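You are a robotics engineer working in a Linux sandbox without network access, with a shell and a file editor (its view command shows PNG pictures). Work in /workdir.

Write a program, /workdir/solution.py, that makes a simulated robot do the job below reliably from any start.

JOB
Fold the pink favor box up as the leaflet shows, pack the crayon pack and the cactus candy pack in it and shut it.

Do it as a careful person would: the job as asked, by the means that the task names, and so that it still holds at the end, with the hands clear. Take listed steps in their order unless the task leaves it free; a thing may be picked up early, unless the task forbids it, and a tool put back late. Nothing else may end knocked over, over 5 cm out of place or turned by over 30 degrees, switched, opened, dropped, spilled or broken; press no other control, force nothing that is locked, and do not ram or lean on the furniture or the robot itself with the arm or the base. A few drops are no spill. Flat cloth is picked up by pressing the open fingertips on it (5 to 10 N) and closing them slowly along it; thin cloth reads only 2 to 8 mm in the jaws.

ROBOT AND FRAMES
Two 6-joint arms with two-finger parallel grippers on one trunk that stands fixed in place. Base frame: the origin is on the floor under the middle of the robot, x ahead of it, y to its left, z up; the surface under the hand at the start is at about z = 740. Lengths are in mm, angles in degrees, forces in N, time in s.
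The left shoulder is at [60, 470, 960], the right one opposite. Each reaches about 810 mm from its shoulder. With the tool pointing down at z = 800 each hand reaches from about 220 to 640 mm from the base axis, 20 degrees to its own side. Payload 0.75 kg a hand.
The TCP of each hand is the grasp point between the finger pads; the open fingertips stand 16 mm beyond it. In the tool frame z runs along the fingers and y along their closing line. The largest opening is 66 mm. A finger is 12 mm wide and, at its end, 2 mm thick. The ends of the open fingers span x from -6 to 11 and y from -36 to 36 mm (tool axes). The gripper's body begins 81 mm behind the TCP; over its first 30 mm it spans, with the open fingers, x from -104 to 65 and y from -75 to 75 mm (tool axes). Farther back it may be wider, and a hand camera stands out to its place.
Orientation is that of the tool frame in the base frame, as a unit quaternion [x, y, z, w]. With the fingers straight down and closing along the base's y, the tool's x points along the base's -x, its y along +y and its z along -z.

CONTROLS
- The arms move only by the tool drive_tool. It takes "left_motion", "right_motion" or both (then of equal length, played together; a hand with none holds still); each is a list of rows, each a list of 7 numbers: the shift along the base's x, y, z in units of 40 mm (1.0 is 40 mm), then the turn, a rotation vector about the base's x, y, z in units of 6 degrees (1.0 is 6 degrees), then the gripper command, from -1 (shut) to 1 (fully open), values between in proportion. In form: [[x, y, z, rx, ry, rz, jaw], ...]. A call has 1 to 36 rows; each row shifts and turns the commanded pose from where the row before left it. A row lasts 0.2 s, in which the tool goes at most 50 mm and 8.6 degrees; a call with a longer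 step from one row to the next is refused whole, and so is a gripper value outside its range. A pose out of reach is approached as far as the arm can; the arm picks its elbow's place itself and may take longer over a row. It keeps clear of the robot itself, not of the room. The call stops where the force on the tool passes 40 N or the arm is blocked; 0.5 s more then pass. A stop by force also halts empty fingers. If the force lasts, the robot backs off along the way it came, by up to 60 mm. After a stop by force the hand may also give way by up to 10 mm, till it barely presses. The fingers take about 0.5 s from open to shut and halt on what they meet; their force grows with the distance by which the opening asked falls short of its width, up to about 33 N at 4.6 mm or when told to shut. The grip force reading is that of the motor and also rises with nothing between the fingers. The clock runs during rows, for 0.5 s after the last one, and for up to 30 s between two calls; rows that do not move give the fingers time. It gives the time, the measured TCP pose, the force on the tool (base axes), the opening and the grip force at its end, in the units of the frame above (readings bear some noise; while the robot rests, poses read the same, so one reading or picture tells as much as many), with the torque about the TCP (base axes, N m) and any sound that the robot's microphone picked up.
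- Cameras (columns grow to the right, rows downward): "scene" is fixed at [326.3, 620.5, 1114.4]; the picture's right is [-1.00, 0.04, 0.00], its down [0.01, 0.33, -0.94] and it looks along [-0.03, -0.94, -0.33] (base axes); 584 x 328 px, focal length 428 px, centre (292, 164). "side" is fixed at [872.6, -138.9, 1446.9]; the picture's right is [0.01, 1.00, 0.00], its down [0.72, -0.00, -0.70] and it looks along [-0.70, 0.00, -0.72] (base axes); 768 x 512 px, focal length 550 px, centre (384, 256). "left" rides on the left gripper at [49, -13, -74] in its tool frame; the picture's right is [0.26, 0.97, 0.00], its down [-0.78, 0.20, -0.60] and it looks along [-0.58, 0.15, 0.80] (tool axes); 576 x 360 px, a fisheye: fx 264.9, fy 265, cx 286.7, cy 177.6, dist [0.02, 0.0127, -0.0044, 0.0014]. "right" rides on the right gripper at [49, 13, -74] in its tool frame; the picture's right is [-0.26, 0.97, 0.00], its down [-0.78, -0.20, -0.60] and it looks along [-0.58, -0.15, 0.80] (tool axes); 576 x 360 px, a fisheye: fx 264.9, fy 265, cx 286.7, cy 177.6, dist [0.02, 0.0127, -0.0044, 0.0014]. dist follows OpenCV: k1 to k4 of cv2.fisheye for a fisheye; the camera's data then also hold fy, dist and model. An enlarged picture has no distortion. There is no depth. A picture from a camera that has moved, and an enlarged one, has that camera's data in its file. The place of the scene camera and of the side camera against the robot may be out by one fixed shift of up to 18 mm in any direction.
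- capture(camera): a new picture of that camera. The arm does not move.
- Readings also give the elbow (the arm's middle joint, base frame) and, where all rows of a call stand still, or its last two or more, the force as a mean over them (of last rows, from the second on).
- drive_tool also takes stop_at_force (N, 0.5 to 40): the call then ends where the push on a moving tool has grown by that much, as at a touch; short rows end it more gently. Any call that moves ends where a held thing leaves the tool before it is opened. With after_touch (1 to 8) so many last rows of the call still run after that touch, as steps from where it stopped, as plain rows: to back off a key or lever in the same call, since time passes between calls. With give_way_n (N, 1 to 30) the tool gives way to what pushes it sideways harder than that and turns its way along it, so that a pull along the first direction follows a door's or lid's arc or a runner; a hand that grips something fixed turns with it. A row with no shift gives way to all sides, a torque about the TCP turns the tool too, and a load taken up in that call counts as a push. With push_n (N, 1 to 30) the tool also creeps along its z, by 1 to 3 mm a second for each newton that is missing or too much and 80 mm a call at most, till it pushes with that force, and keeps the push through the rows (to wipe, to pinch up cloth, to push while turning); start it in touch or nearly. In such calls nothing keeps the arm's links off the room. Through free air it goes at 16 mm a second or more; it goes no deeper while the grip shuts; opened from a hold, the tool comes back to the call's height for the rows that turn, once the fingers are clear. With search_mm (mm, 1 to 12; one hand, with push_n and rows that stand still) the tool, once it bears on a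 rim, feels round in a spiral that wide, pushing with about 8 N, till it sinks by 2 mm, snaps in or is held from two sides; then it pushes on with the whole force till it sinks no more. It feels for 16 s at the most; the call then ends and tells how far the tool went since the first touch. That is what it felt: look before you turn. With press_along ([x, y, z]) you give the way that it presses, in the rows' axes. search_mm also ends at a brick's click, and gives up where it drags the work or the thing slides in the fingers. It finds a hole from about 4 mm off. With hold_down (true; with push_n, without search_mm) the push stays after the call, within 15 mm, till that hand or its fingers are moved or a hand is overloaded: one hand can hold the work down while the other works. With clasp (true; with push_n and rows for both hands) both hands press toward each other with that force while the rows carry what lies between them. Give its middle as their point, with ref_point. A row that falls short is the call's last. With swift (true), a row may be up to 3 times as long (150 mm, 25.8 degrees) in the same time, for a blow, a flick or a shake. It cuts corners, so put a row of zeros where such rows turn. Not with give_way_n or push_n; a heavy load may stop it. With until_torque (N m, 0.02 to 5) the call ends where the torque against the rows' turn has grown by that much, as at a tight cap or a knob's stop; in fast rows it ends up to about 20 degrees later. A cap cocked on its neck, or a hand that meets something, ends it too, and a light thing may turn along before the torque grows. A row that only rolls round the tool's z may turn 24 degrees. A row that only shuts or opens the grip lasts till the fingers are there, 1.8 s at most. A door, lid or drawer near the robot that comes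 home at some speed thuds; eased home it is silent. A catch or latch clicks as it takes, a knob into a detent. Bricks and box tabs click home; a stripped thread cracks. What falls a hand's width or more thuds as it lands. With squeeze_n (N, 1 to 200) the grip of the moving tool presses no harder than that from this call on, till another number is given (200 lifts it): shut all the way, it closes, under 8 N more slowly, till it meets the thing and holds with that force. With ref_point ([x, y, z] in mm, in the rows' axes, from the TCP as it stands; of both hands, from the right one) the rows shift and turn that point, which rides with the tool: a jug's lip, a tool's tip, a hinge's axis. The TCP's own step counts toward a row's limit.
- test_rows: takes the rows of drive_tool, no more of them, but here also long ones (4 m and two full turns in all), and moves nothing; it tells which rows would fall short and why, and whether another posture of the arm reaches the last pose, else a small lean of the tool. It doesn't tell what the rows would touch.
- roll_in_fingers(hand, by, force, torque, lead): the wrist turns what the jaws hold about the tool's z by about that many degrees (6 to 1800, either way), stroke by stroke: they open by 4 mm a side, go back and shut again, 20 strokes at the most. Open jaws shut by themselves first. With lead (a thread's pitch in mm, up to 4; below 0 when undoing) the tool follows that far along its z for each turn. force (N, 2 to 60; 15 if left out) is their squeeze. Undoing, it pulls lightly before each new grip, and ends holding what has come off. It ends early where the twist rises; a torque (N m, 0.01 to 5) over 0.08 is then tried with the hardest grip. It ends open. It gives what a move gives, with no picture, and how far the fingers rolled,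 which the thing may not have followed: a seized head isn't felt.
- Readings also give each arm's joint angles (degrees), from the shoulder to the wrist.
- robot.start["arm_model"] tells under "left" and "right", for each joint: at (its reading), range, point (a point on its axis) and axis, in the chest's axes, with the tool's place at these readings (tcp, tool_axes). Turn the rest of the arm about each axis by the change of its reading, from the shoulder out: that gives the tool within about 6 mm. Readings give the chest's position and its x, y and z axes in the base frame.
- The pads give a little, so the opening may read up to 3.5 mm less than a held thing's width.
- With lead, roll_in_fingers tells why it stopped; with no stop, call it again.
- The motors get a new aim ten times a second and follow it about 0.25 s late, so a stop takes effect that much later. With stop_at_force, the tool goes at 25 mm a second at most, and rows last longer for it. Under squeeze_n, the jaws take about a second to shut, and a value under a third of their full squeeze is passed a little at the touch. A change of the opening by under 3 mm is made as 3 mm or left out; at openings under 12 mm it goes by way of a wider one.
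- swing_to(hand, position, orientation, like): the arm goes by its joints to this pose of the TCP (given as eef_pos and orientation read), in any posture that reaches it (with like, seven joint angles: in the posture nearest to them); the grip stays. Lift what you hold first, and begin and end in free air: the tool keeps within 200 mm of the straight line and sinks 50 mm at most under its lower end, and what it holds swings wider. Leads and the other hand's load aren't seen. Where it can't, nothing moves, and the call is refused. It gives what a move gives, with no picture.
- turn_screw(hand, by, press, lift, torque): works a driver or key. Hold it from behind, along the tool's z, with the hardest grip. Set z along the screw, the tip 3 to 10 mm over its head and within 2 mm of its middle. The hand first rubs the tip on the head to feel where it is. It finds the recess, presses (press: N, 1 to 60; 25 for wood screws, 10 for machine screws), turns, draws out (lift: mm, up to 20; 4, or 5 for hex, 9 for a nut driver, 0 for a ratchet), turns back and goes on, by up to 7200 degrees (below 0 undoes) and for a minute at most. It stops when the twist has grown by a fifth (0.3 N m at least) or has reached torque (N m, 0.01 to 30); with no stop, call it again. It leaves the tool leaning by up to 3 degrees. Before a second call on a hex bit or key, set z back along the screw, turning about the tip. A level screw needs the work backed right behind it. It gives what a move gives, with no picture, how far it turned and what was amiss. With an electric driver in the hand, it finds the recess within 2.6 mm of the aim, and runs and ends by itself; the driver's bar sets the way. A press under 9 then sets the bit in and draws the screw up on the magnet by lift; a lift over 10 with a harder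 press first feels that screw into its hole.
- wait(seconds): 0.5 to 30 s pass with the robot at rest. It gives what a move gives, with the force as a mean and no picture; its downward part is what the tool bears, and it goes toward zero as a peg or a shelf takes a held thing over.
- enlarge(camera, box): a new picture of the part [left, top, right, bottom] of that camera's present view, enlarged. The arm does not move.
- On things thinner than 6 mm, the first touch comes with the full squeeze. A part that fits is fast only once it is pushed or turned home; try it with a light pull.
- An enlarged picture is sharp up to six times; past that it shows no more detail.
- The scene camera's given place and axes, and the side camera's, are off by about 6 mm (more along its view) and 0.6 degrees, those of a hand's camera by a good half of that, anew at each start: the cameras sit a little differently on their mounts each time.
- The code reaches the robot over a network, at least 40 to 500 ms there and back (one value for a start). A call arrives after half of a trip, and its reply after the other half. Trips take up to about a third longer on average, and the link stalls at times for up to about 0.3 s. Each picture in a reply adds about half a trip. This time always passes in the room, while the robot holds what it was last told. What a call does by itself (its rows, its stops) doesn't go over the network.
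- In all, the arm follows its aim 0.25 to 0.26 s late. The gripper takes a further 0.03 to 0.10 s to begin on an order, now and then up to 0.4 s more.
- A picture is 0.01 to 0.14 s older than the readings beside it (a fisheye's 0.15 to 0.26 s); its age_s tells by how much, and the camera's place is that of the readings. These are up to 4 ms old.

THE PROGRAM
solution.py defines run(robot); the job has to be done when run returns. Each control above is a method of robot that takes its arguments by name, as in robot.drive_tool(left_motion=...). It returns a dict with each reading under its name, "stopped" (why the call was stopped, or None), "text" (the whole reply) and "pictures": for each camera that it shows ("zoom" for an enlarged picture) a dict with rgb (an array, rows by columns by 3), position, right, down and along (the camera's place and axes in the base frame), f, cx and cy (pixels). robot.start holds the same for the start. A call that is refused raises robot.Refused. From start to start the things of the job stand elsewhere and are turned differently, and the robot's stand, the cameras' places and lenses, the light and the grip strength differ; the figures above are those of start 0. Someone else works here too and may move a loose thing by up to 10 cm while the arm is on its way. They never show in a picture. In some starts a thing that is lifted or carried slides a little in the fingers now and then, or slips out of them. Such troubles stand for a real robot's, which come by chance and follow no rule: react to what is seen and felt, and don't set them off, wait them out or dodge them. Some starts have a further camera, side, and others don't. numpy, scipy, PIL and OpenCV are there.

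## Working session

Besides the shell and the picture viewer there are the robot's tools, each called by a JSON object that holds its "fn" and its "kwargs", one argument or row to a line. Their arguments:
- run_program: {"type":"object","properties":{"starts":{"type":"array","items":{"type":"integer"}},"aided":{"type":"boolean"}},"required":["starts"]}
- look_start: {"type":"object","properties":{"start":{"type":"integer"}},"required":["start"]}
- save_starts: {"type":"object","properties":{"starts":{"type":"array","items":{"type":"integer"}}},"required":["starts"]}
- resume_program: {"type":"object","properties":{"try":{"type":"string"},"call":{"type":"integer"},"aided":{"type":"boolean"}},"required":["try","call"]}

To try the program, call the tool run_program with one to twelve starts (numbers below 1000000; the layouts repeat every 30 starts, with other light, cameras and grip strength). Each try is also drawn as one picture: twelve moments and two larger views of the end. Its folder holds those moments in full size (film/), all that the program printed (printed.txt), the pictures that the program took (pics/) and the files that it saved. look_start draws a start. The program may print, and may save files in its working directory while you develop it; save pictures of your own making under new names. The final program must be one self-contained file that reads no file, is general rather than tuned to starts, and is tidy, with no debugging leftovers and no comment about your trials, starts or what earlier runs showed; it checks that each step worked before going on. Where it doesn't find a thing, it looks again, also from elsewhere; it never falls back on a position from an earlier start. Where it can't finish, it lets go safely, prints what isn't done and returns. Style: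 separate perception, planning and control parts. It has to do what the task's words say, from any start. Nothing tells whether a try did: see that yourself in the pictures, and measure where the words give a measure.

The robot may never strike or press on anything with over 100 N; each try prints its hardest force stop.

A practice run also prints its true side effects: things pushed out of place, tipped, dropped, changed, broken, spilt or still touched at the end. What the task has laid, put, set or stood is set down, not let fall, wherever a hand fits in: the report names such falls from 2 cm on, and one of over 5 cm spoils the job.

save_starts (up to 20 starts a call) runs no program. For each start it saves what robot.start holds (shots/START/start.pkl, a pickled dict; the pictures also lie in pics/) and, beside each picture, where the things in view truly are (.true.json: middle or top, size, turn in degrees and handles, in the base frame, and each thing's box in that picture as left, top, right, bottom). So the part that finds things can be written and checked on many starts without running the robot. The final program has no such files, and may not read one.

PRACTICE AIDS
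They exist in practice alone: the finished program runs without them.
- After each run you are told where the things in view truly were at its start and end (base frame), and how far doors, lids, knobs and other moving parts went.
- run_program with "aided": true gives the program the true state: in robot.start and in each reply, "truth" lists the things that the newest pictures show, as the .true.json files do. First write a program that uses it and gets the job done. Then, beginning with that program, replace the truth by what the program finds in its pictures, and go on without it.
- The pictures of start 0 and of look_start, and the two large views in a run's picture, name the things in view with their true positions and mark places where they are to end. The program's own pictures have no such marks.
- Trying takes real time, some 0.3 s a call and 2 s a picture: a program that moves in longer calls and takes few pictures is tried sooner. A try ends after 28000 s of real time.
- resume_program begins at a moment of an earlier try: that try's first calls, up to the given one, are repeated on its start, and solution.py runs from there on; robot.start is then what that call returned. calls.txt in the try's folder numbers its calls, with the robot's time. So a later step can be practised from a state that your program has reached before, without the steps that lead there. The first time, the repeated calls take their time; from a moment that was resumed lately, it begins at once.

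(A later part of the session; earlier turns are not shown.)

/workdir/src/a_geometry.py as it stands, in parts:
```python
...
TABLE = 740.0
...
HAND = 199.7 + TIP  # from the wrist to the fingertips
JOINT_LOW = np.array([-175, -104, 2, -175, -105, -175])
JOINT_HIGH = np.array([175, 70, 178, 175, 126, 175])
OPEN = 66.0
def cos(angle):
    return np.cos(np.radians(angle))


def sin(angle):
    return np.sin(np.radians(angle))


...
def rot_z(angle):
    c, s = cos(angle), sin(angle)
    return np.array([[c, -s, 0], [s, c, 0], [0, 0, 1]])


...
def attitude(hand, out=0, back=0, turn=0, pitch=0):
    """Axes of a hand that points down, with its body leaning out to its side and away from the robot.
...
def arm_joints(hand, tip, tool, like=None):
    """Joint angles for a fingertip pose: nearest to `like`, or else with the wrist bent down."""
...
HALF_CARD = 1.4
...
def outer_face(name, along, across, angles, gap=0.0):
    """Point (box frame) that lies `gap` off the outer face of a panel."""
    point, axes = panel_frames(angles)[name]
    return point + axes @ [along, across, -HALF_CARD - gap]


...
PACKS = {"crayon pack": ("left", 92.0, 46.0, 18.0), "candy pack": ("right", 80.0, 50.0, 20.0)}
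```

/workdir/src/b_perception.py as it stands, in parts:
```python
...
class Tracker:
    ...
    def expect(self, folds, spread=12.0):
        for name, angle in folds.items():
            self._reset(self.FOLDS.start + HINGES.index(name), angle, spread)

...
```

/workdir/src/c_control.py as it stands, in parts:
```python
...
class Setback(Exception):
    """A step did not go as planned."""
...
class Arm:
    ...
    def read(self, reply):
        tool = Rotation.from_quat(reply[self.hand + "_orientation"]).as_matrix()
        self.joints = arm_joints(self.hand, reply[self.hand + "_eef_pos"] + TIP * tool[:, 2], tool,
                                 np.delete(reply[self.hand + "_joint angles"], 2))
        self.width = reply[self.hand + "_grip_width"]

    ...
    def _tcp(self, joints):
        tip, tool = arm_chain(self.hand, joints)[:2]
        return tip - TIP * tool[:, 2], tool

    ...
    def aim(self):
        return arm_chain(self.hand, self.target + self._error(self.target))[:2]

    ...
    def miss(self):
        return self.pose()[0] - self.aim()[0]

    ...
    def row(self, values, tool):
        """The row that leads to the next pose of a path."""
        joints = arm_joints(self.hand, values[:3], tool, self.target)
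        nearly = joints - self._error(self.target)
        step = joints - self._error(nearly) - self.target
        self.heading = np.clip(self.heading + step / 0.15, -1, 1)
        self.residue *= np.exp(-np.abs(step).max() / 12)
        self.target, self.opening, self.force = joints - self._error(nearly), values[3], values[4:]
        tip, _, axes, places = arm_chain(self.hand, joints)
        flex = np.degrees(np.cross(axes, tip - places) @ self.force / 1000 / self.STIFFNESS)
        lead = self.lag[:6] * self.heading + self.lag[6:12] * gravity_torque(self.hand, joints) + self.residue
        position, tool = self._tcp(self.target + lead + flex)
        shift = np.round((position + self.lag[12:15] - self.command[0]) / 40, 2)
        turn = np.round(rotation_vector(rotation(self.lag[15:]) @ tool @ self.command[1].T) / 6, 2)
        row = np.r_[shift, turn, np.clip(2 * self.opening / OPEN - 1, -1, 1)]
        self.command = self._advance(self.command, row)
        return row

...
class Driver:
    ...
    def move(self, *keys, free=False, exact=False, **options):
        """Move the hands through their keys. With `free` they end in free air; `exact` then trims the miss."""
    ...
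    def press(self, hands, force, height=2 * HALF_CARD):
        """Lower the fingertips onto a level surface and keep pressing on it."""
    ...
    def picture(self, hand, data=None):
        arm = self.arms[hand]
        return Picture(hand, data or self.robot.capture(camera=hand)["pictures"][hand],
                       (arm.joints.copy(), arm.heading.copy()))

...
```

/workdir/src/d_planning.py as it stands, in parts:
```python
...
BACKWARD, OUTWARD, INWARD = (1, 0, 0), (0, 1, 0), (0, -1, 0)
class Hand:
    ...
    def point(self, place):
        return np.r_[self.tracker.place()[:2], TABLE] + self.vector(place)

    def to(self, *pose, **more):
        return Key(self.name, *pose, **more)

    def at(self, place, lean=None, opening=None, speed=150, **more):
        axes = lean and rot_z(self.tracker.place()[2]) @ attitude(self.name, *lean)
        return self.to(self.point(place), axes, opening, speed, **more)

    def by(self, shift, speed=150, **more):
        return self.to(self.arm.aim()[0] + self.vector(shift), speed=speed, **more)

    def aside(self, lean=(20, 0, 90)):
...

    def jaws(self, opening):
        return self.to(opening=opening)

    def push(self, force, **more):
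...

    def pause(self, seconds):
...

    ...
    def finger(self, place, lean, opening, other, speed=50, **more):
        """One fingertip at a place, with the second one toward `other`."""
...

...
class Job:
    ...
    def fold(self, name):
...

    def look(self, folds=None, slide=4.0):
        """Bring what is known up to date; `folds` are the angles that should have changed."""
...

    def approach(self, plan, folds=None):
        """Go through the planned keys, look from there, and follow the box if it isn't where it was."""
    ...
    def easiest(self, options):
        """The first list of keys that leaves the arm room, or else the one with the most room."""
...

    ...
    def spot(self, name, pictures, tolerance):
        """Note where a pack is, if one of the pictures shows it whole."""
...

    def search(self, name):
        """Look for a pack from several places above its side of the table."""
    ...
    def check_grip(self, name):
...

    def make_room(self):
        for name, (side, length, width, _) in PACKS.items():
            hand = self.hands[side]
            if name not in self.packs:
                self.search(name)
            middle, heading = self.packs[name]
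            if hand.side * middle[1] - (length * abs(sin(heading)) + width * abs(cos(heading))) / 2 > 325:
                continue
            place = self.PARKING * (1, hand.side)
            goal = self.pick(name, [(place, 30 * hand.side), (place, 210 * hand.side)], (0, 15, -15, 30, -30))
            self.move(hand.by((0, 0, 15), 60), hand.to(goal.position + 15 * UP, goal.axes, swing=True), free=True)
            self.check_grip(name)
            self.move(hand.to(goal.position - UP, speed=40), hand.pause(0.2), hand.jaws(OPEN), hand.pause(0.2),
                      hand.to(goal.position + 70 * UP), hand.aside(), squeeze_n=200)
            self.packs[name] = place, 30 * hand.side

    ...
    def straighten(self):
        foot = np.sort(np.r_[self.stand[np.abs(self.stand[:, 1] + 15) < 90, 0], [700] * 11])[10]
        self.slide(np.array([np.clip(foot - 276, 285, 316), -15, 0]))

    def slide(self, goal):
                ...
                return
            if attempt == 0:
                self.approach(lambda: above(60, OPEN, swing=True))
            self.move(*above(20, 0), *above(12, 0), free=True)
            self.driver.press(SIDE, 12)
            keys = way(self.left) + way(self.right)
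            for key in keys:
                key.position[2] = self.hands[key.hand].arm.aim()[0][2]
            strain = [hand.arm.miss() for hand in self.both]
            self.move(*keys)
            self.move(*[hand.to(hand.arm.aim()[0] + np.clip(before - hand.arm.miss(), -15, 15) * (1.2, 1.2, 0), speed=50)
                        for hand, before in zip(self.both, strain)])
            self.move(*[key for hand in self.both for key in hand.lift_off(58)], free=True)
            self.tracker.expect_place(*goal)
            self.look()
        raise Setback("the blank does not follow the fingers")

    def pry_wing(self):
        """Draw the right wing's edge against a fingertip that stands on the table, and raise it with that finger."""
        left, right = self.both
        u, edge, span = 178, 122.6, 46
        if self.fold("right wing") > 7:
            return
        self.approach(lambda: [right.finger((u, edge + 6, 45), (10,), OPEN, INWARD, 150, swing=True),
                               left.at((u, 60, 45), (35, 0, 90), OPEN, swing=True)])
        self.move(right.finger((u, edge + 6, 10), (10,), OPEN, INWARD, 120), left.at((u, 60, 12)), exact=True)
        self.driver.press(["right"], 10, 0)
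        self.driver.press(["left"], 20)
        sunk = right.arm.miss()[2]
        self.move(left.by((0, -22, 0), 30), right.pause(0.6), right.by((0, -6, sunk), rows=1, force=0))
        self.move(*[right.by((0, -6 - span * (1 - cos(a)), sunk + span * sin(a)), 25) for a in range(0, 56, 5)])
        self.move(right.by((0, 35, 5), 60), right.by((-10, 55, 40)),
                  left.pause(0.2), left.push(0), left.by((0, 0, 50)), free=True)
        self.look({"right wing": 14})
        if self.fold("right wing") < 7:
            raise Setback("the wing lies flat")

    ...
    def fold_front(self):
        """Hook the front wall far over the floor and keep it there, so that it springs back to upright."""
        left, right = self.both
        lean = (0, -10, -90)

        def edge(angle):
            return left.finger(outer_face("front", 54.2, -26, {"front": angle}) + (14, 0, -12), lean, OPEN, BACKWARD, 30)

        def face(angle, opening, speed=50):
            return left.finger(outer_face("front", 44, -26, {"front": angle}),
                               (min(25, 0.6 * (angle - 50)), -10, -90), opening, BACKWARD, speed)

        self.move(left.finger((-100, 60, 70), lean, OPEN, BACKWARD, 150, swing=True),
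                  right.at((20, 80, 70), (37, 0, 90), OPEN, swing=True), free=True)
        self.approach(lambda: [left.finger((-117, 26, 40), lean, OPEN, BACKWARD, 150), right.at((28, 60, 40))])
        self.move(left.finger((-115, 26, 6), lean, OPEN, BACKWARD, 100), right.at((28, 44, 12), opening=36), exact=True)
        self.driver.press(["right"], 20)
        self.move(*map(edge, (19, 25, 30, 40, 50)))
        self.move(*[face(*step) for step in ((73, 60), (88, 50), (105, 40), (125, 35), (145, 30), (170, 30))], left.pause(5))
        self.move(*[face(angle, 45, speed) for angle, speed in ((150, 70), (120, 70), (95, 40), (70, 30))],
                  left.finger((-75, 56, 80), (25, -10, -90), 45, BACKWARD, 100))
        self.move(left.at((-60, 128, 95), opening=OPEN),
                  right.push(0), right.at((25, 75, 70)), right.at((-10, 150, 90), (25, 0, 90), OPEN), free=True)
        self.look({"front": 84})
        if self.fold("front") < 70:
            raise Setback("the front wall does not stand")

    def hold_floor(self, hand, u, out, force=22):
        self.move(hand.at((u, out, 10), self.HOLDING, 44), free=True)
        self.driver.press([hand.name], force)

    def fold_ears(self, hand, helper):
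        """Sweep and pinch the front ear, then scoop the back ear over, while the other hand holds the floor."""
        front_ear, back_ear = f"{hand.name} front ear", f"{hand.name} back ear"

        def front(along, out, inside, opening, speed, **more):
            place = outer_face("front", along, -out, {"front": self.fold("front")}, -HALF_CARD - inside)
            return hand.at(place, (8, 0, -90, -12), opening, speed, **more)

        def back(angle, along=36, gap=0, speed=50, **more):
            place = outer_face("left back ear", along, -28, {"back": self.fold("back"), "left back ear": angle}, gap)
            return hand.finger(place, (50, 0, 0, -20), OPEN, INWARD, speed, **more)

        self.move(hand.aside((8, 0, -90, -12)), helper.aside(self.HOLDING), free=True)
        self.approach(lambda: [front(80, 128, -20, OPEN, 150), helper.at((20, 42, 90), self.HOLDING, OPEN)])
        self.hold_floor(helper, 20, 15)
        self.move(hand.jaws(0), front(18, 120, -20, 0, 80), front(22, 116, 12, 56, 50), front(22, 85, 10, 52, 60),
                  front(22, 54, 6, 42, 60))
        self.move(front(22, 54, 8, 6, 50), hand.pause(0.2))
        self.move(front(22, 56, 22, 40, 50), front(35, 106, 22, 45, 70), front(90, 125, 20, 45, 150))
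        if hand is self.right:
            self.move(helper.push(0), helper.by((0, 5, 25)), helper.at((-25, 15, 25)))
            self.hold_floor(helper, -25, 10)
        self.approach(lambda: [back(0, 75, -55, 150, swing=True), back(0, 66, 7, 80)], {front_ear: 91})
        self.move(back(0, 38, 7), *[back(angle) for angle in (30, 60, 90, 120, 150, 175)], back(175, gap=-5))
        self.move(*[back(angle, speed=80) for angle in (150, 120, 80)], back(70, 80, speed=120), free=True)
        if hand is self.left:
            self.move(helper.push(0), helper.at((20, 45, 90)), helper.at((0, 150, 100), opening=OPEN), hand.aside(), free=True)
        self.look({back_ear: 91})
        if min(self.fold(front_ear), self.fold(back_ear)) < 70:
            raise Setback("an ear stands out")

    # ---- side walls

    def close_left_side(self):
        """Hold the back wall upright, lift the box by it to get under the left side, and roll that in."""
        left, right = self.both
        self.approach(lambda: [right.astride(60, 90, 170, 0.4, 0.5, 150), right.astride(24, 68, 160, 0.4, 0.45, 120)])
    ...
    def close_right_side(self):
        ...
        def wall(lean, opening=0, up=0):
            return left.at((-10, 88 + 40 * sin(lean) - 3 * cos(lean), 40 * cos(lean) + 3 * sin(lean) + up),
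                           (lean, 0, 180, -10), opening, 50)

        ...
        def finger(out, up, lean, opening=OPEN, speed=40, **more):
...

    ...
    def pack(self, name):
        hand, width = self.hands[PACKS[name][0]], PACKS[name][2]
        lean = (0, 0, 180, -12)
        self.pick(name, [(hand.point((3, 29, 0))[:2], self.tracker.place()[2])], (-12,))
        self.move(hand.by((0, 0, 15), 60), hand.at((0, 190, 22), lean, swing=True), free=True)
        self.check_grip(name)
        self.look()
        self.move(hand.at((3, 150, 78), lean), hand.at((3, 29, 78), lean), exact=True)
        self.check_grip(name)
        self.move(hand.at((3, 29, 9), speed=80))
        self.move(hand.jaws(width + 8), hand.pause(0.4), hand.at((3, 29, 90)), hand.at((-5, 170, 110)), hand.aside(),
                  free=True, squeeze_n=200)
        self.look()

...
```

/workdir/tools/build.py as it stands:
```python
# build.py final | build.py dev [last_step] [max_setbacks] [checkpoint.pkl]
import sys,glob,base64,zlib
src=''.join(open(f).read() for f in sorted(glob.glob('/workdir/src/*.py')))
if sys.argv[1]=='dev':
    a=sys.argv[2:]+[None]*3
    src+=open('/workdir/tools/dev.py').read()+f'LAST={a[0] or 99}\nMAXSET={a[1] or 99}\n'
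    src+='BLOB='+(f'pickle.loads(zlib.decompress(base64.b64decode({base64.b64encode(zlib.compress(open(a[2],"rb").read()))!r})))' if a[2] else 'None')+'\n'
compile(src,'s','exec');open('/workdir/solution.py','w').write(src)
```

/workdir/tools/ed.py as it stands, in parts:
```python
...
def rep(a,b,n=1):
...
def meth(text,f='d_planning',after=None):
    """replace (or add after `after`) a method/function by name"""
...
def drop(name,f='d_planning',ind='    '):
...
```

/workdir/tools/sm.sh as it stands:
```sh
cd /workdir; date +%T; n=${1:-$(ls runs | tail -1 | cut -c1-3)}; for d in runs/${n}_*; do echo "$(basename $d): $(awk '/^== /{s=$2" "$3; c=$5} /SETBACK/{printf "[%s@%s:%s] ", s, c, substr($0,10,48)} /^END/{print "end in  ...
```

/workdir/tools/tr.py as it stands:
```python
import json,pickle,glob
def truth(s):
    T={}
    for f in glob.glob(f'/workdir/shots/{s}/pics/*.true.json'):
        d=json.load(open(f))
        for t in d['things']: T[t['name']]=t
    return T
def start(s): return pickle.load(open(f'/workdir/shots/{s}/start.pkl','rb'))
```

View /workdir/tmp/m.png

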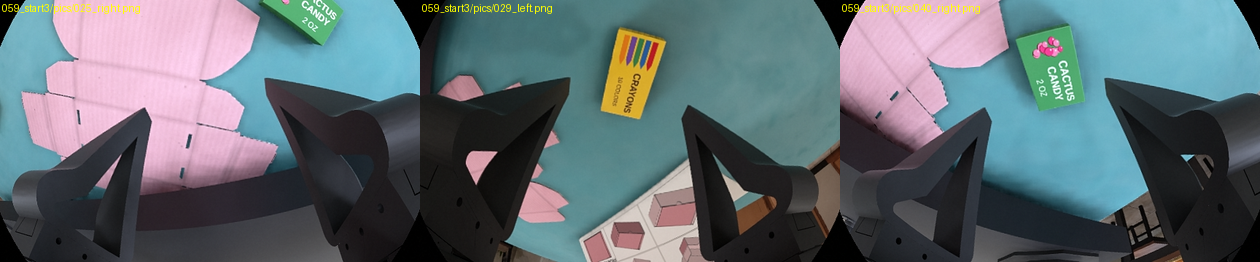

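```bash
cd /workdir; python3 - <<'E'
exec(open('/workdir/tools/ed.py').read())
rep("JOINT_LOW = np.array([-175, -104, 2, ","JOINT_LOW = np.array([-175, -104, 18, ")
rep("self._tcp(self.target + lead + flex)","self._tcp(np.clip(self.target + lead + flex, JOINT_LOW + 2, JOINT_HIGH - 2))")
meth('''
    def pick(self, name, goal, goal_headings, pitches):
        """Grip a pack so that it can be set down at `goal`, and return the key for that."""
        hand = self.hands[PACKS[name][0]]

        def wrist_travel(keys):
            return np.abs(np.diff([hand.arm.joints[5]] + [arm_joints(k.hand, k.position, k.axes)[5] for k in keys])).sum()

        def plan(middle, heading):
            options = []
            for pitch in pitches:
                lean = attitude(hand.name, 0, 0, 180, pitch)
                options += sorted(([hand.to(np.r_[middle, TABLE + 7], rot_z(heading + flip) @ lean, speed=80),
                                    hand.to(np.r_[goal, TABLE + 7], rot_z(turned) @ lean)]
                                   for flip in (0, 180) for turned in goal_headings), key=wrist_travel)
            return self.easiest(options)

        near = False
        for _ in range(10):
            if name not in self.packs:
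                self.search(name)
            expected = self.packs.pop(name)
            grip = plan(*expected)[0]
            above = grip.position + grip.axes @ ((4, 0, -30) if near else (20, 0, -100))
            self.move(hand.to(above, grip.axes, OPEN, swing=True), free=True, exact=near)
            seen = self.spot(name, [self.driver.picture(hand.name)], 16)
            off = np.linalg.norm(self.packs[name][0] - expected[0]) if seen else np.inf
            if near and off < 6:
                grip, goal = plan(*self.packs[name])
                self.move(grip, hand.jaws(0), hand.pause(0.8), squeeze_n=8)
                self.check_grip(name)
                return goal
            if near and not seen:
                self.packs[name] = expected
            near = off < 30
        raise Setback(f"the {name} could not be made out")
''')
rep("self.pick(name, [(place, 30 * hand.side), (place, 210 * hand.side)], (0,","self.pick(name, place, (30 * hand.side, 210 * hand.side), (0,")
rep("self.pick(name, [(hand.point((3, 29, 0))[:2], self.tracker.place()[2])], (-12,))","self.pick(name, hand.point((3, 29, 0))[:2], self.tracker.place()[2:], (-12,))")
rep('''            self.move(*[hand.to(hand.arm.aim()[0] + np.clip(before - hand.arm.miss(), -15, 15) * (1.2, 1.2, 0), speed=50)
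                        for hand, before in zip(self.both, strain)])
''','''            lags = np.clip(strain - [hand.arm.miss() for hand in self.both], -12, 12)
            self.move(*[hand.to(hand.arm.aim()[0] + (lag[0], lags[:, 1].mean(), 0), speed=50)
                        for hand, lag in zip(self.both, lags)])
''')
rep("strain = [hand.arm.miss() for hand in self.both]","strain = np.array([hand.arm.miss() for hand in self.both])")
rep("285, 316), -15, 0]","285, 316), 5, 0]")
rep("np.abs(self.stand[:, 1] + 15) < 90","np.abs(self.stand[:, 1]) < 90")
rep('''        self.driver.press(["left"], 20)
        sunk''','''        self.driver.press(["left"], 14)
        sunk''')
rep("left.by((0, -22, 0), 30)","left.by((0, -18, 0), 30)")
rep("-6 - span * (1 - cos(a)), sunk + span * sin(a)), 25) for a in range(0, 56, 5)]","-6 - span * (1 - cos(a)), sunk + 1.3 * span * sin(a)), 25) for a in range(0, 46, 5)]")
rep('self.look({"front": 84})','self.look({"front": 84, "left front ear": -6, "right front ear": -6})')
drop('hold_floor')
meth('''
    def fold_ears(self, hand, helper):
        """Sweep and pinch the front ear, then scoop the back ear over.

        The helper holds the floor down, with a finger that keeps the front wall from tipping inward.
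        """
        front_ear, back_ear = f"{hand.name} front ear", f"{hand.name} back ear"

        def front(along, out, inside, opening, speed, **more):
            place = outer_face("front", along, -out, {"front": self.fold("front")}, -HALF_CARD - inside)
            return hand.at(place, (8, 0, -90, -12), opening, speed, **more)

        def back(angle, along=36, gap=0, speed=50, **more):
            place = outer_face("left back ear", along, -28, {"back": self.fold("back"), "left back ear": angle}, gap)
            return hand.finger(place, (50, 0, 0, -20), OPEN, INWARD, speed, **more)

        self.move(hand.aside((8, 0, -90, -12)), helper.aside(self.HOLDING), free=True)
        self.approach(lambda: [front(80, 128, -20, OPEN, 150), helper.at((-10, 42, 90), self.HOLDING, OPEN)])
        self.move(helper.at((-15, 30, 65), opening=26), helper.at((-22, 12, 10)), hand.jaws(0), free=True)
        self.driver.press([helper.name], 20)
        if self.fold(front_ear) < 70:
            self.move(front(16, 122, -22, 0, 80), front(16, 118, 12, 56, 50), front(20, 85, 10, 52, 60), front(22, 54, 6, 42, 60))
            self.move(front(22, 54, 8, 6, 50), hand.pause(0.2))
            self.move(front(22, 56, 22, 40, 50), front(35, 106, 22, 45, 70), front(90, 125, 20, 45, 150))
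            self.tracker.expect({front_ear: 91})
        if self.fold(back_ear) < 70:
            self.approach(lambda: [back(0, 75, -55, 150, swing=True), back(0, 66, 7, 80)])
            self.move(back(0, 38, 7), *[back(angle) for angle in (30, 60, 90, 120, 150, 175)], back(175, gap=-5))
            self.move(*[back(angle, speed=80) for angle in (150, 120, 80)], back(70, 80, speed=120))
            self.tracker.expect({back_ear: 91})
        if hand is self.left:
            self.move(helper.push(0), helper.at((-10, 42, 90)), helper.at((-10, 150, 100), opening=OPEN), hand.aside(), free=True)
        self.look()
        if min(self.fold(front_ear), self.fold(back_ear)) < 70:
            raise Setback("an ear stands out")
''')
rep("88 + 40 * sin(lean) - 3 * cos(lean), 40 * cos(lean)","88 + 42 * sin(lean) - 3 * cos(lean), 42 * cos(lean)")
E
python3 tools/build.py dev 20 1; python3 tools/dry2.py 1 9 3
```

```text
start 3
  make_room+12 r.fing/plate=-3
  slide+19 r.fing/plate=-14
  crease_walls+10 l.wrist|r.tip=3 l.wrist|r.fing=3
  close_left_side+4 r.rail/right wing=-1
  close_left_side+7 r.rail/right wing=1
  t 338
```

{"fn": "run_program", "kwargs": {
  "starts": [0,3,10,14],
  "aided": true
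}}

```text
start 0: the program ran to its end; ended at 439 s after 234 calls; force stops 1, the hardest at 40 N; side effects: favor box left side is still touched; picture: runs/060_start0/film.png
truly, at the start (base frame, mm): pink favor box middle [247.0, -71.0, 741.0], turned -92.0 degrees; crayon pack middle [419.0, 97.0, 749.0], turned 40.0 degrees; pink favor box inside top [251.0, -72.0, 743.0], turned -92.0 degrees; cactus candy pack middle [391.0, -376.0, 750.0], turned -105.0 degrees; pink favor box left back ear middle [333.0, 36.0, 741.0], turned to 0.0 degrees (shut 90.0, open 0.0); pink favor box left lid wing middle [417.0, 20.0, 741.0], turned to 0.0 degrees (shut 90.0, open 0.0); pink favor box back wall middle [331.0, -74.0, 741.0], turned to -0.0 degrees (shut 90.0, open 0.0); pink favor box lid middle [413.0, -77.0, 741.0], turned to -0.0 degrees (shut 90.0, open 0.0); pink favor box left outer wall middle [250.0, 45.0, 741.0], turned to -0.0 degrees (shut 90.0, open 0.0); pink favor box left wall top middle [251.0, 75.0, 741.0], turned to 0.0 degrees (shut 90.0, open 0.0); pink favor box left inner wall middle [252.0, 106.0, 741.0], turned to 0.0 degrees (shut 90.0, open 0.0); pink favor box tuck flap middle [492.0, -79.0, 741.0], turned to -0.0 degrees (shut 90.0, open 0.0); pink favor box right lid wing middle [411.0, -174.0, 741.0], turned to 0.0 degrees (shut 90.0, open 0.0); pink favor box right back ear middle [326.0, -184.0, 741.0], turned to 0.0 degrees (shut 90.0, open 0.0); pink favor box left front ear middle [168.0, 41.0, 741.0], turned to -0.0 degrees (shut 90.0, open 0.0); pink favor box front wall middle [163.0, -69.0, 741.0], turned to 0.0 degrees (shut 90.0, open 0.0)
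truly, at the end (base frame, mm): pink favor box middle [345.0, -24.0, 798.0], turned -102.0 degrees; crayon pack middle [499.0, 387.0, 749.0], turned 30.0 degrees; pink favor box inside top [347.0, -24.0, 794.0], turned -102.0 degrees; cactus candy pack middle [391.0, -376.0, 750.0], turned -105.0 degrees; pink favor box left front ear middle [388.0, 54.0, 832.0], turned to 89.5 degrees (shut 90.0, open 0.0); pink favor box left wall top middle [417.0, 48.0, 800.0], turned to 88.3 degrees (shut 90.0, open 0.0); pink favor box left outer wall middle [391.0, 57.0, 799.0], turned to 89.5 degrees (shut 90.0, open 0.0); pink favor box left inner wall middle [390.0, 50.0, 799.0], turned to 90.9 degrees (shut 90.0, open 0.0); pink favor box right inner wall middle [389.0, -173.0, 801.0], turned to 1.2 degrees (shut 90.0, open 0.0); pink favor box right wall top middle [364.0, -155.0, 800.0], turned to 16.3 degrees (shut 90.0, open 0.0); pink favor box right front ear middle [353.0, -111.0, 832.0], turned to 91.8 degrees (shut 90.0, open 0.0); pink favor box left back ear middle [391.0, 54.0, 766.0], turned to 89.5 degrees (shut 90.0, open 0.0); pink favor box right outer wall middle [344.0, -132.0, 799.0], turned to 50.0 degrees (shut 90.0, open 0.0); pink favor box left lid wing middle [477.0, 48.0, 742.0], turned to 0.1 degrees (shut 90.0, open 0.0); pink favor box front wall middle [370.0, -29.0, 857.0], turned to 88.0 degrees (shut 90.0, open 0.0); pink favor box right back ear middle [357.0, -107.0, 766.0], turned to 103.4 degrees (shut 90.0, open 0.0)
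truly, parts that move: pink favor box left back ear turns from 90 (shut) to 0 (open) degrees: 0 at the start, 0 to 172 on the way, 89.5 at the end; pink favor box left lid wing turns from 90 (shut) to 0 (open) degrees: 0 at the start, 0 to 0.1 on the way, 0.1 at the end; pink favor box back wall turns from 90 (shut) to 0 (open) degrees: -0 at the start, -0 to 95.5 on the way, 87.1 at the end; pink favor box lid turns from 90 (shut) to 0 (open) degrees: -0 at the start, -1.5 to 7.3 on the way, -0.7 at the end; pink favor box left outer wall turns from 90 (shut) to 0 (open) degrees: -0 at the start, -0 to 90.8 on the way, 89.5 at the end; pink favor box left wall top turns from 90 (shut) to 0 (open) degrees: 0 at the start, 0 to 89.8 on the way, 88.3 at the end; pink favor box left inner wall turns from 90 (shut) to 0 (open) degrees: 0 at the start, 0 to 110 on the way, 90.9 at the end; pink favor box tuck flap turns from 90 (shut) to 0 (open) degrees: -0 at the start, -0 to 0.1 on the way, 0.1 at the end
10 close_right_side stopped in row 5 (right hand): the force on the tool passed 
10 close_right_side the box has been moved

start 3: the program ran to its end; ended at 92 s after 44 calls; force stops 0; side effects: none; picture: runs/060_start3/film.png
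truly, at the start (base frame, mm): pink favor box middle [248.0, -17.0, 741.0], turned -118.0 degrees; crayon pack middle [398.0, 281.0, 749.0], turned -63.0 degrees; pink favor box inside top [252.0, -19.0, 743.0], turned -118.0 degrees; cactus candy pack middle [372.0, -267.0, 750.0], turned -132.0 degrees; pink favor box left wall top middle [317.0, 113.0, 741.0], turned to 0.0 degrees (shut 90.0, open 0.0); pink favor box left outer wall middle [303.0, 85.0, 741.0], turned to -0.0 degrees (shut 90.0, open 0.0); pink favor box left inner wall middle [331.0, 139.0, 741.0], turned to 0.0 degrees (shut 90.0, open 0.0); pink favor box left back ear middle [373.0, 41.0, 741.0], turned to 0.0 degrees (shut 90.0, open 0.0); pink favor box left front ear middle [227.0, 119.0, 741.0], turned to -0.0 degrees (shut 90.0, open 0.0); pink favor box left lid wing middle [442.0, -10.0, 741.0], turned to 0.0 degrees (shut 90.0, open 0.0); pink favor box back wall middle [322.0, -57.0, 741.0], turned to -0.0 degrees (shut 90.0, open 0.0); pink favor box front wall middle [174.0, 22.0, 741.0], turned to 0.0 degrees (shut 90.0, open 0.0); pink favor box lid middle [395.0, -95.0, 741.0], turned to -0.0 degrees (shut 90.0, open 0.0); pink favor box right lid wing middle [350.0, -182.0, 741.0], turned to 0.0 degrees (shut 90.0, open 0.0); pink favor box right back ear middle [270.0, -153.0, 741.0], turned to 0.0 degrees (shut 90.0, open 0.0); pink favor box right outer wall middle [194.0, -119.0, 741.0], turned to -0.0 degrees (shut 90.0, open 0.0)
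truly, at the end (base frame, mm): pink favor box middle [248.0, -17.0, 741.0], turned -118.0 degrees; crayon pack middle [492.0, 388.0, 749.0], turned 30.0 degrees; pink favor box inside top [252.0, -19.0, 743.0], turned -118.0 degrees; cactus candy pack middle [500.0, -387.0, 750.0], turned 150.0 degrees; pink favor box right wall top middle [179.0, -147.0, 741.0], turned to 0.0 degrees (shut 90.0, open 0.0); pink favor box right inner wall middle [165.0, -173.0, 741.0], turned to 0.0 degrees (shut 90.0, open 0.0); pink favor box right outer wall middle [194.0, -119.0, 741.0], turned to -0.0 degrees (shut 90.0, open 0.0); pink favor box left inner wall middle [331.0, 139.0, 741.0], turned to 0.0 degrees (shut 90.0, open 0.0); pink favor box left wall top middle [317.0, 113.0, 741.0], turned to 0.0 degrees (shut 90.0, open 0.0); pink favor box right back ear middle [270.0, -153.0, 741.0], turned to 0.0 degrees (shut 90.0, open 0.0); pink favor box left outer wall middle [303.0, 85.0, 741.0], turned to -0.0 degrees (shut 90.0, open 0.0); pink favor box right front ear middle [124.0, -75.0, 741.0], turned to -0.0 degrees (shut 90.0, open 0.0); pink favor box left front ear middle [227.0, 119.0, 741.0], turned to -0.0 degrees (shut 90.0, open 0.0); pink favor box left back ear middle [373.0, 41.0, 741.0], turned to 0.0 degrees (shut 90.0, open 0.0); pink favor box right lid wing middle [350.0, -182.0, 741.0], turned to 0.0 degrees (shut 90.0, open 0.0); pink favor box back wall middle [322.0, -57.0, 741.0], turned to -0.0 degrees (shut 90.0, open 0.0)
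truly, parts that move: pink favor box left wall top turns from 90 (shut) to 0 (open) degrees: 0 at the start, 0 to 0 on the way, 0 at the end; pink favor box left outer wall turns from 90 (shut) to 0 (open) degrees: -0 at the start, -0 to -0 on the way, -0 at the end; pink favor box left inner wall turns from 90 (shut) to 0 (open) degrees: 0 at the start, 0 to 0 on the way, 0 at the end; pink favor box left back ear turns from 90 (shut) to 0 (open) degrees: 0 at the start, 0 to 0 on the way, 0 at the end; pink favor box left front ear turns from 90 (shut) to 0 (open) degrees: -0 at the start, -0 to -0 on the way, -0 at the end; pink favor box left lid wing turns from 90 (shut) to 0 (open) degrees: 0 at the start, 0 to 0 on the way, 0 at the end; pink favor box back wall turns from 90 (shut) to 0 (open) degrees: -0 at the start, -0 to -0 on the way, -0 at the end; pink favor box front wall turns from 90 (shut) to 0 (open) degrees: 0 at the start, 0 to 0 on the way, 0 at the end
2 straighten a pose was out of reach
2 straighten a pose was out of reach

start 10: the program ran to its end; ended at 695 s after 343 calls; force stops 0; side effects: none; picture: runs/060_start10/film.png
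truly, at the start (base frame, mm): pink favor box middle [332.0, -176.0, 741.0], turned -100.0 degrees; crayon pack middle [406.0, 276.0, 749.0], turned -173.0 degrees; pink favor box inside top [336.0, -177.0, 743.0], turned -100.0 degrees; cactus candy pack middle [527.0, -366.0, 750.0], turned 71.0 degrees; pink favor box right back ear middle [394.0, -299.0, 741.0], turned to 0.0 degrees (shut 90.0, open 0.0); pink favor box right lid wing middle [480.0, -302.0, 741.0], turned to 0.0 degrees (shut 90.0, open 0.0); pink favor box left inner wall middle [364.0, -2.0, 741.0], turned to 0.0 degrees (shut 90.0, open 0.0); pink favor box left front ear middle [270.0, -54.0, 741.0], turned to -0.0 degrees (shut 90.0, open 0.0); pink favor box left wall top middle [358.0, -32.0, 741.0], turned to 0.0 degrees (shut 90.0, open 0.0); pink favor box right inner wall middle [300.0, -351.0, 741.0], turned to 0.0 degrees (shut 90.0, open 0.0); pink favor box right wall top middle [306.0, -321.0, 741.0], turned to 0.0 degrees (shut 90.0, open 0.0); pink favor box left outer wall middle [353.0, -62.0, 741.0], turned to -0.0 degrees (shut 90.0, open 0.0); pink favor box right outer wall middle [311.0, -291.0, 741.0], turned to -0.0 degrees (shut 90.0, open 0.0); pink favor box lid middle [496.0, -206.0, 741.0], turned to -0.0 degrees (shut 90.0, open 0.0); pink favor box back wall middle [415.0, -192.0, 741.0], turned to -0.0 degrees (shut 90.0, open 0.0); pink favor box left back ear middle [433.0, -83.0, 741.0], turned to 0.0 degrees (shut 90.0, open 0.0)
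truly, at the end (base frame, mm): pink favor box middle [387.0, 66.0, 741.0], turned -70.0 degrees; crayon pack middle [378.0, 99.0, 752.0], turned -160.0 degrees; pink favor box inside top [391.0, 68.0, 743.0], turned -70.0 degrees; cactus candy pack middle [387.0, -50.0, 765.0], turned -165.0 degrees; pink favor box left wall top middle [358.0, 147.0, 797.0], turned to 87.5 degrees (shut 90.0, open 0.0); pink favor box right wall top middle [416.0, -14.0, 797.0], turned to 86.7 degrees (shut 90.0, open 0.0); pink favor box left outer wall middle [357.0, 150.0, 769.0], turned to 89.5 degrees (shut 90.0, open 0.0); pink favor box left inner wall middle [359.0, 143.0, 770.0], turned to 91.7 degrees (shut 90.0, open 0.0); pink favor box left back ear middle [388.0, 157.0, 767.0], turned to 89.5 degrees (shut 90.0, open 0.0); pink favor box left lid wing middle [362.0, 134.0, 777.0], turned to 103.3 degrees (shut 90.0, open 0.0); pink favor box left front ear middle [328.0, 136.0, 768.0], turned to 89.5 degrees (shut 90.0, open 0.0); pink favor box right outer wall middle [417.0, -17.0, 769.0], turned to 89.5 degrees (shut 90.0, open 0.0); pink favor box right front ear middle [386.0, -24.0, 768.0], turned to 89.5 degrees (shut 90.0, open 0.0); pink favor box right lid wing middle [411.0, -2.0, 777.0], turned to 102.9 degrees (shut 90.0, open 0.0); pink favor box lid middle [388.0, 67.0, 797.0], turned to 88.8 degrees (shut 90.0, open 0.0); pink favor box tuck flap middle [336.0, 48.0, 773.0], turned to 90.7 degrees (shut 90.0, open 0.0)
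truly, parts that move: pink favor box right back ear turns from 90 (shut) to 0 (open) degrees: 0 at the start, 0 to 172 on the way, 89.5 at the end; pink favor box right lid wing turns from 90 (shut) to 0 (open) degrees: 0 at the start, 0 to 172 on the way, 102.9 at the end; pink favor box left inner wall turns from 90 (shut) to 0 (open) degrees: 0 at the start, 0 to 110.8 on the way, 91.7 at the end; pink favor box left front ear turns from 90 (shut) to 0 (open) degrees: -0 at the start, -37.5 to 172 on the way, 89.5 at the end; pink favor box left wall top turns from 90 (shut) to 0 (open) degrees: 0 at the start, 0 to 93.6 on the way, 87.5 at the end; pink favor box right inner wall turns from 90 (shut) to 0 (open) degrees: 0 at the start, 0 to 110.9 on the way, 92.5 at the end; pink favor box right wall top turns from 90 (shut) to 0 (open) degrees: 0 at the start, 0 to 98.2 on the way, 86.7 at the end; pink favor box left outer wall turns from 90 (shut) to 0 (open) degrees: -0 at the start, -0 to 90.7 on the way, 89.5 at the end
7 fold_ears an ear stands out

start 14: the program ran to its end; ended at 275 s after 153 calls; force stops 0; side effects: none; picture: runs/060_start14/film.png
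truly, at the start (base frame, mm): pink favor box middle [350.0, -52.0, 741.0], turned -129.0 degrees; crayon pack middle [540.0, 237.0, 749.0], turned 146.0 degrees; pink favor box inside top [353.0, -55.0, 743.0], turned -129.0 degrees; cactus candy pack middle [335.0, -287.0, 750.0], turned 41.0 degrees; pink favor box right back ear middle [346.0, -189.0, 741.0], turned to 0.0 degrees (shut 90.0, open 0.0); pink favor box right lid wing middle [420.0, -233.0, 741.0], turned to 0.0 degrees (shut 90.0, open 0.0); pink favor box back wall middle [416.0, -105.0, 741.0], turned to -0.0 degrees (shut 90.0, open 0.0); pink favor box right outer wall middle [277.0, -142.0, 741.0], turned to -0.0 degrees (shut 90.0, open 0.0); pink favor box right wall top middle [258.0, -167.0, 741.0], turned to 0.0 degrees (shut 90.0, open 0.0); pink favor box lid middle [480.0, -157.0, 741.0], turned to -0.0 degrees (shut 90.0, open 0.0); pink favor box right inner wall middle [239.0, -190.0, 741.0], turned to 0.0 degrees (shut 90.0, open 0.0); pink favor box front wall middle [285.0, 0.0, 741.0], turned to 0.0 degrees (shut 90.0, open 0.0); pink favor box tuck flap middle [541.0, -206.0, 741.0], turned to -0.0 degrees (shut 90.0, open 0.0); pink favor box left front ear middle [355.0, 85.0, 741.0], turned to -0.0 degrees (shut 90.0, open 0.0); pink favor box right front ear middle [217.0, -86.0, 741.0], turned to -0.0 degrees (shut 90.0, open 0.0); pink favor box left lid wing middle [542.0, -82.0, 741.0], turned to 0.0 degrees (shut 90.0, open 0.0)
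truly, at the end (base frame, mm): pink favor box middle [451.0, -30.0, 741.0], turned -133.0 degrees; crayon pack middle [492.0, 388.0, 749.0], turned -150.0 degrees; pink favor box inside top [453.0, -33.0, 743.0], turned -133.0 degrees; cactus candy pack middle [505.0, -389.0, 750.0], turned -29.0 degrees; pink favor box right wall top middle [351.0, -138.0, 742.0], turned to 0.1 degrees (shut 90.0, open 0.0); pink favor box right inner wall middle [330.0, -160.0, 742.0], turned to -0.0 degrees (shut 90.0, open 0.0); pink favor box right outer wall middle [372.0, -115.0, 742.0], turned to 0.0 degrees (shut 90.0, open 0.0); pink favor box left front ear middle [468.0, 103.0, 757.0], turned to 0.0 degrees (shut 90.0, open 0.0); pink favor box right back ear middle [432.0, -162.0, 759.0], turned to 0.1 degrees (shut 90.0, open 0.0); pink favor box right front ear middle [319.0, -57.0, 757.0], turned to 0.0 degrees (shut 90.0, open 0.0); pink favor box front wall middle [393.0, 23.0, 758.0], turned to 36.2 degrees (shut 90.0, open 0.0); pink favor box right lid wing middle [486.0, -193.0, 819.0], turned to 20.1 degrees (shut 90.0, open 0.0); pink favor box left outer wall middle [529.0, 55.0, 742.0], turned to 0.0 degrees (shut 90.0, open 0.0); pink favor box left wall top middle [550.0, 78.0, 742.0], turned to 0.2 degrees (shut 90.0, open 0.0); pink favor box back wall middle [507.0, -83.0, 759.0], turned to 40.5 degrees (shut 90.0, open 0.0); pink favor box left inner wall middle [571.0, 100.0, 742.0], turned to -0.0 degrees (shut 90.0, open 0.0)
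truly, parts that move: pink favor box right back ear turns from 90 (shut) to 0 (open) degrees: 0 at the start, 0 to 0.1 on the way, 0.1 at the end; pink favor box right lid wing turns from 90 (shut) to 0 (open) degrees: 0 at the start, 0 to 45.2 on the way, 20.1 at the end; pink favor box back wall turns from 90 (shut) to 0 (open) degrees: -0 at the start, -0 to 95.1 on the way, 40.5 at the end; pink favor box right outer wall turns from 90 (shut) to 0 (open) degrees: -0 at the start, -0 to 3.8 on the way, 0 at the end; pink favor box right wall top turns from 90 (shut) to 0 (open) degrees: 0 at the start, 0 to 0.2 on the way, 0.1 at the end; pink favor box lid turns from 90 (shut) to 0 (open) degrees: -0 at the start, -0.3 to 7.2 on the way, -0.3 at the end; pink favor box right inner wall turns from 90 (shut) to 0 (open) degrees: 0 at the start, 0 to 0 on the way, -0 at the end; pink favor box front wall turns from 90 (shut) to 0 (open) degrees: 0 at the start, 0 to 66.2 on the way, 36.2 at the end
6 fold_front the front wall does not stand
6 fold_front the front wall does not stand
```

```bash
cd /workdir; bash tools/sm.sh
```

```text
20:19:57
060_start0: [10 close_right_side@200: stopped in row 5 (right hand): the force on the] [10 close_right_side@230: the box has been moved] end in 10 close_right_side t=438 real=594
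060_start10: [7 fold_ears@119: an ear stands out] end in 14 shut_lid t=694 real=922
060_start14: [6 fold_front@110: the front wall does not stand] [6 fold_front@134: the front wall does not stand] end in 6 fold_front t=274 real=324
060_start3: [2 straighten@38: a pose was out of reach] [2 straighten@43: a pose was out of reach] end in 2 straighten t=92 real=86
```

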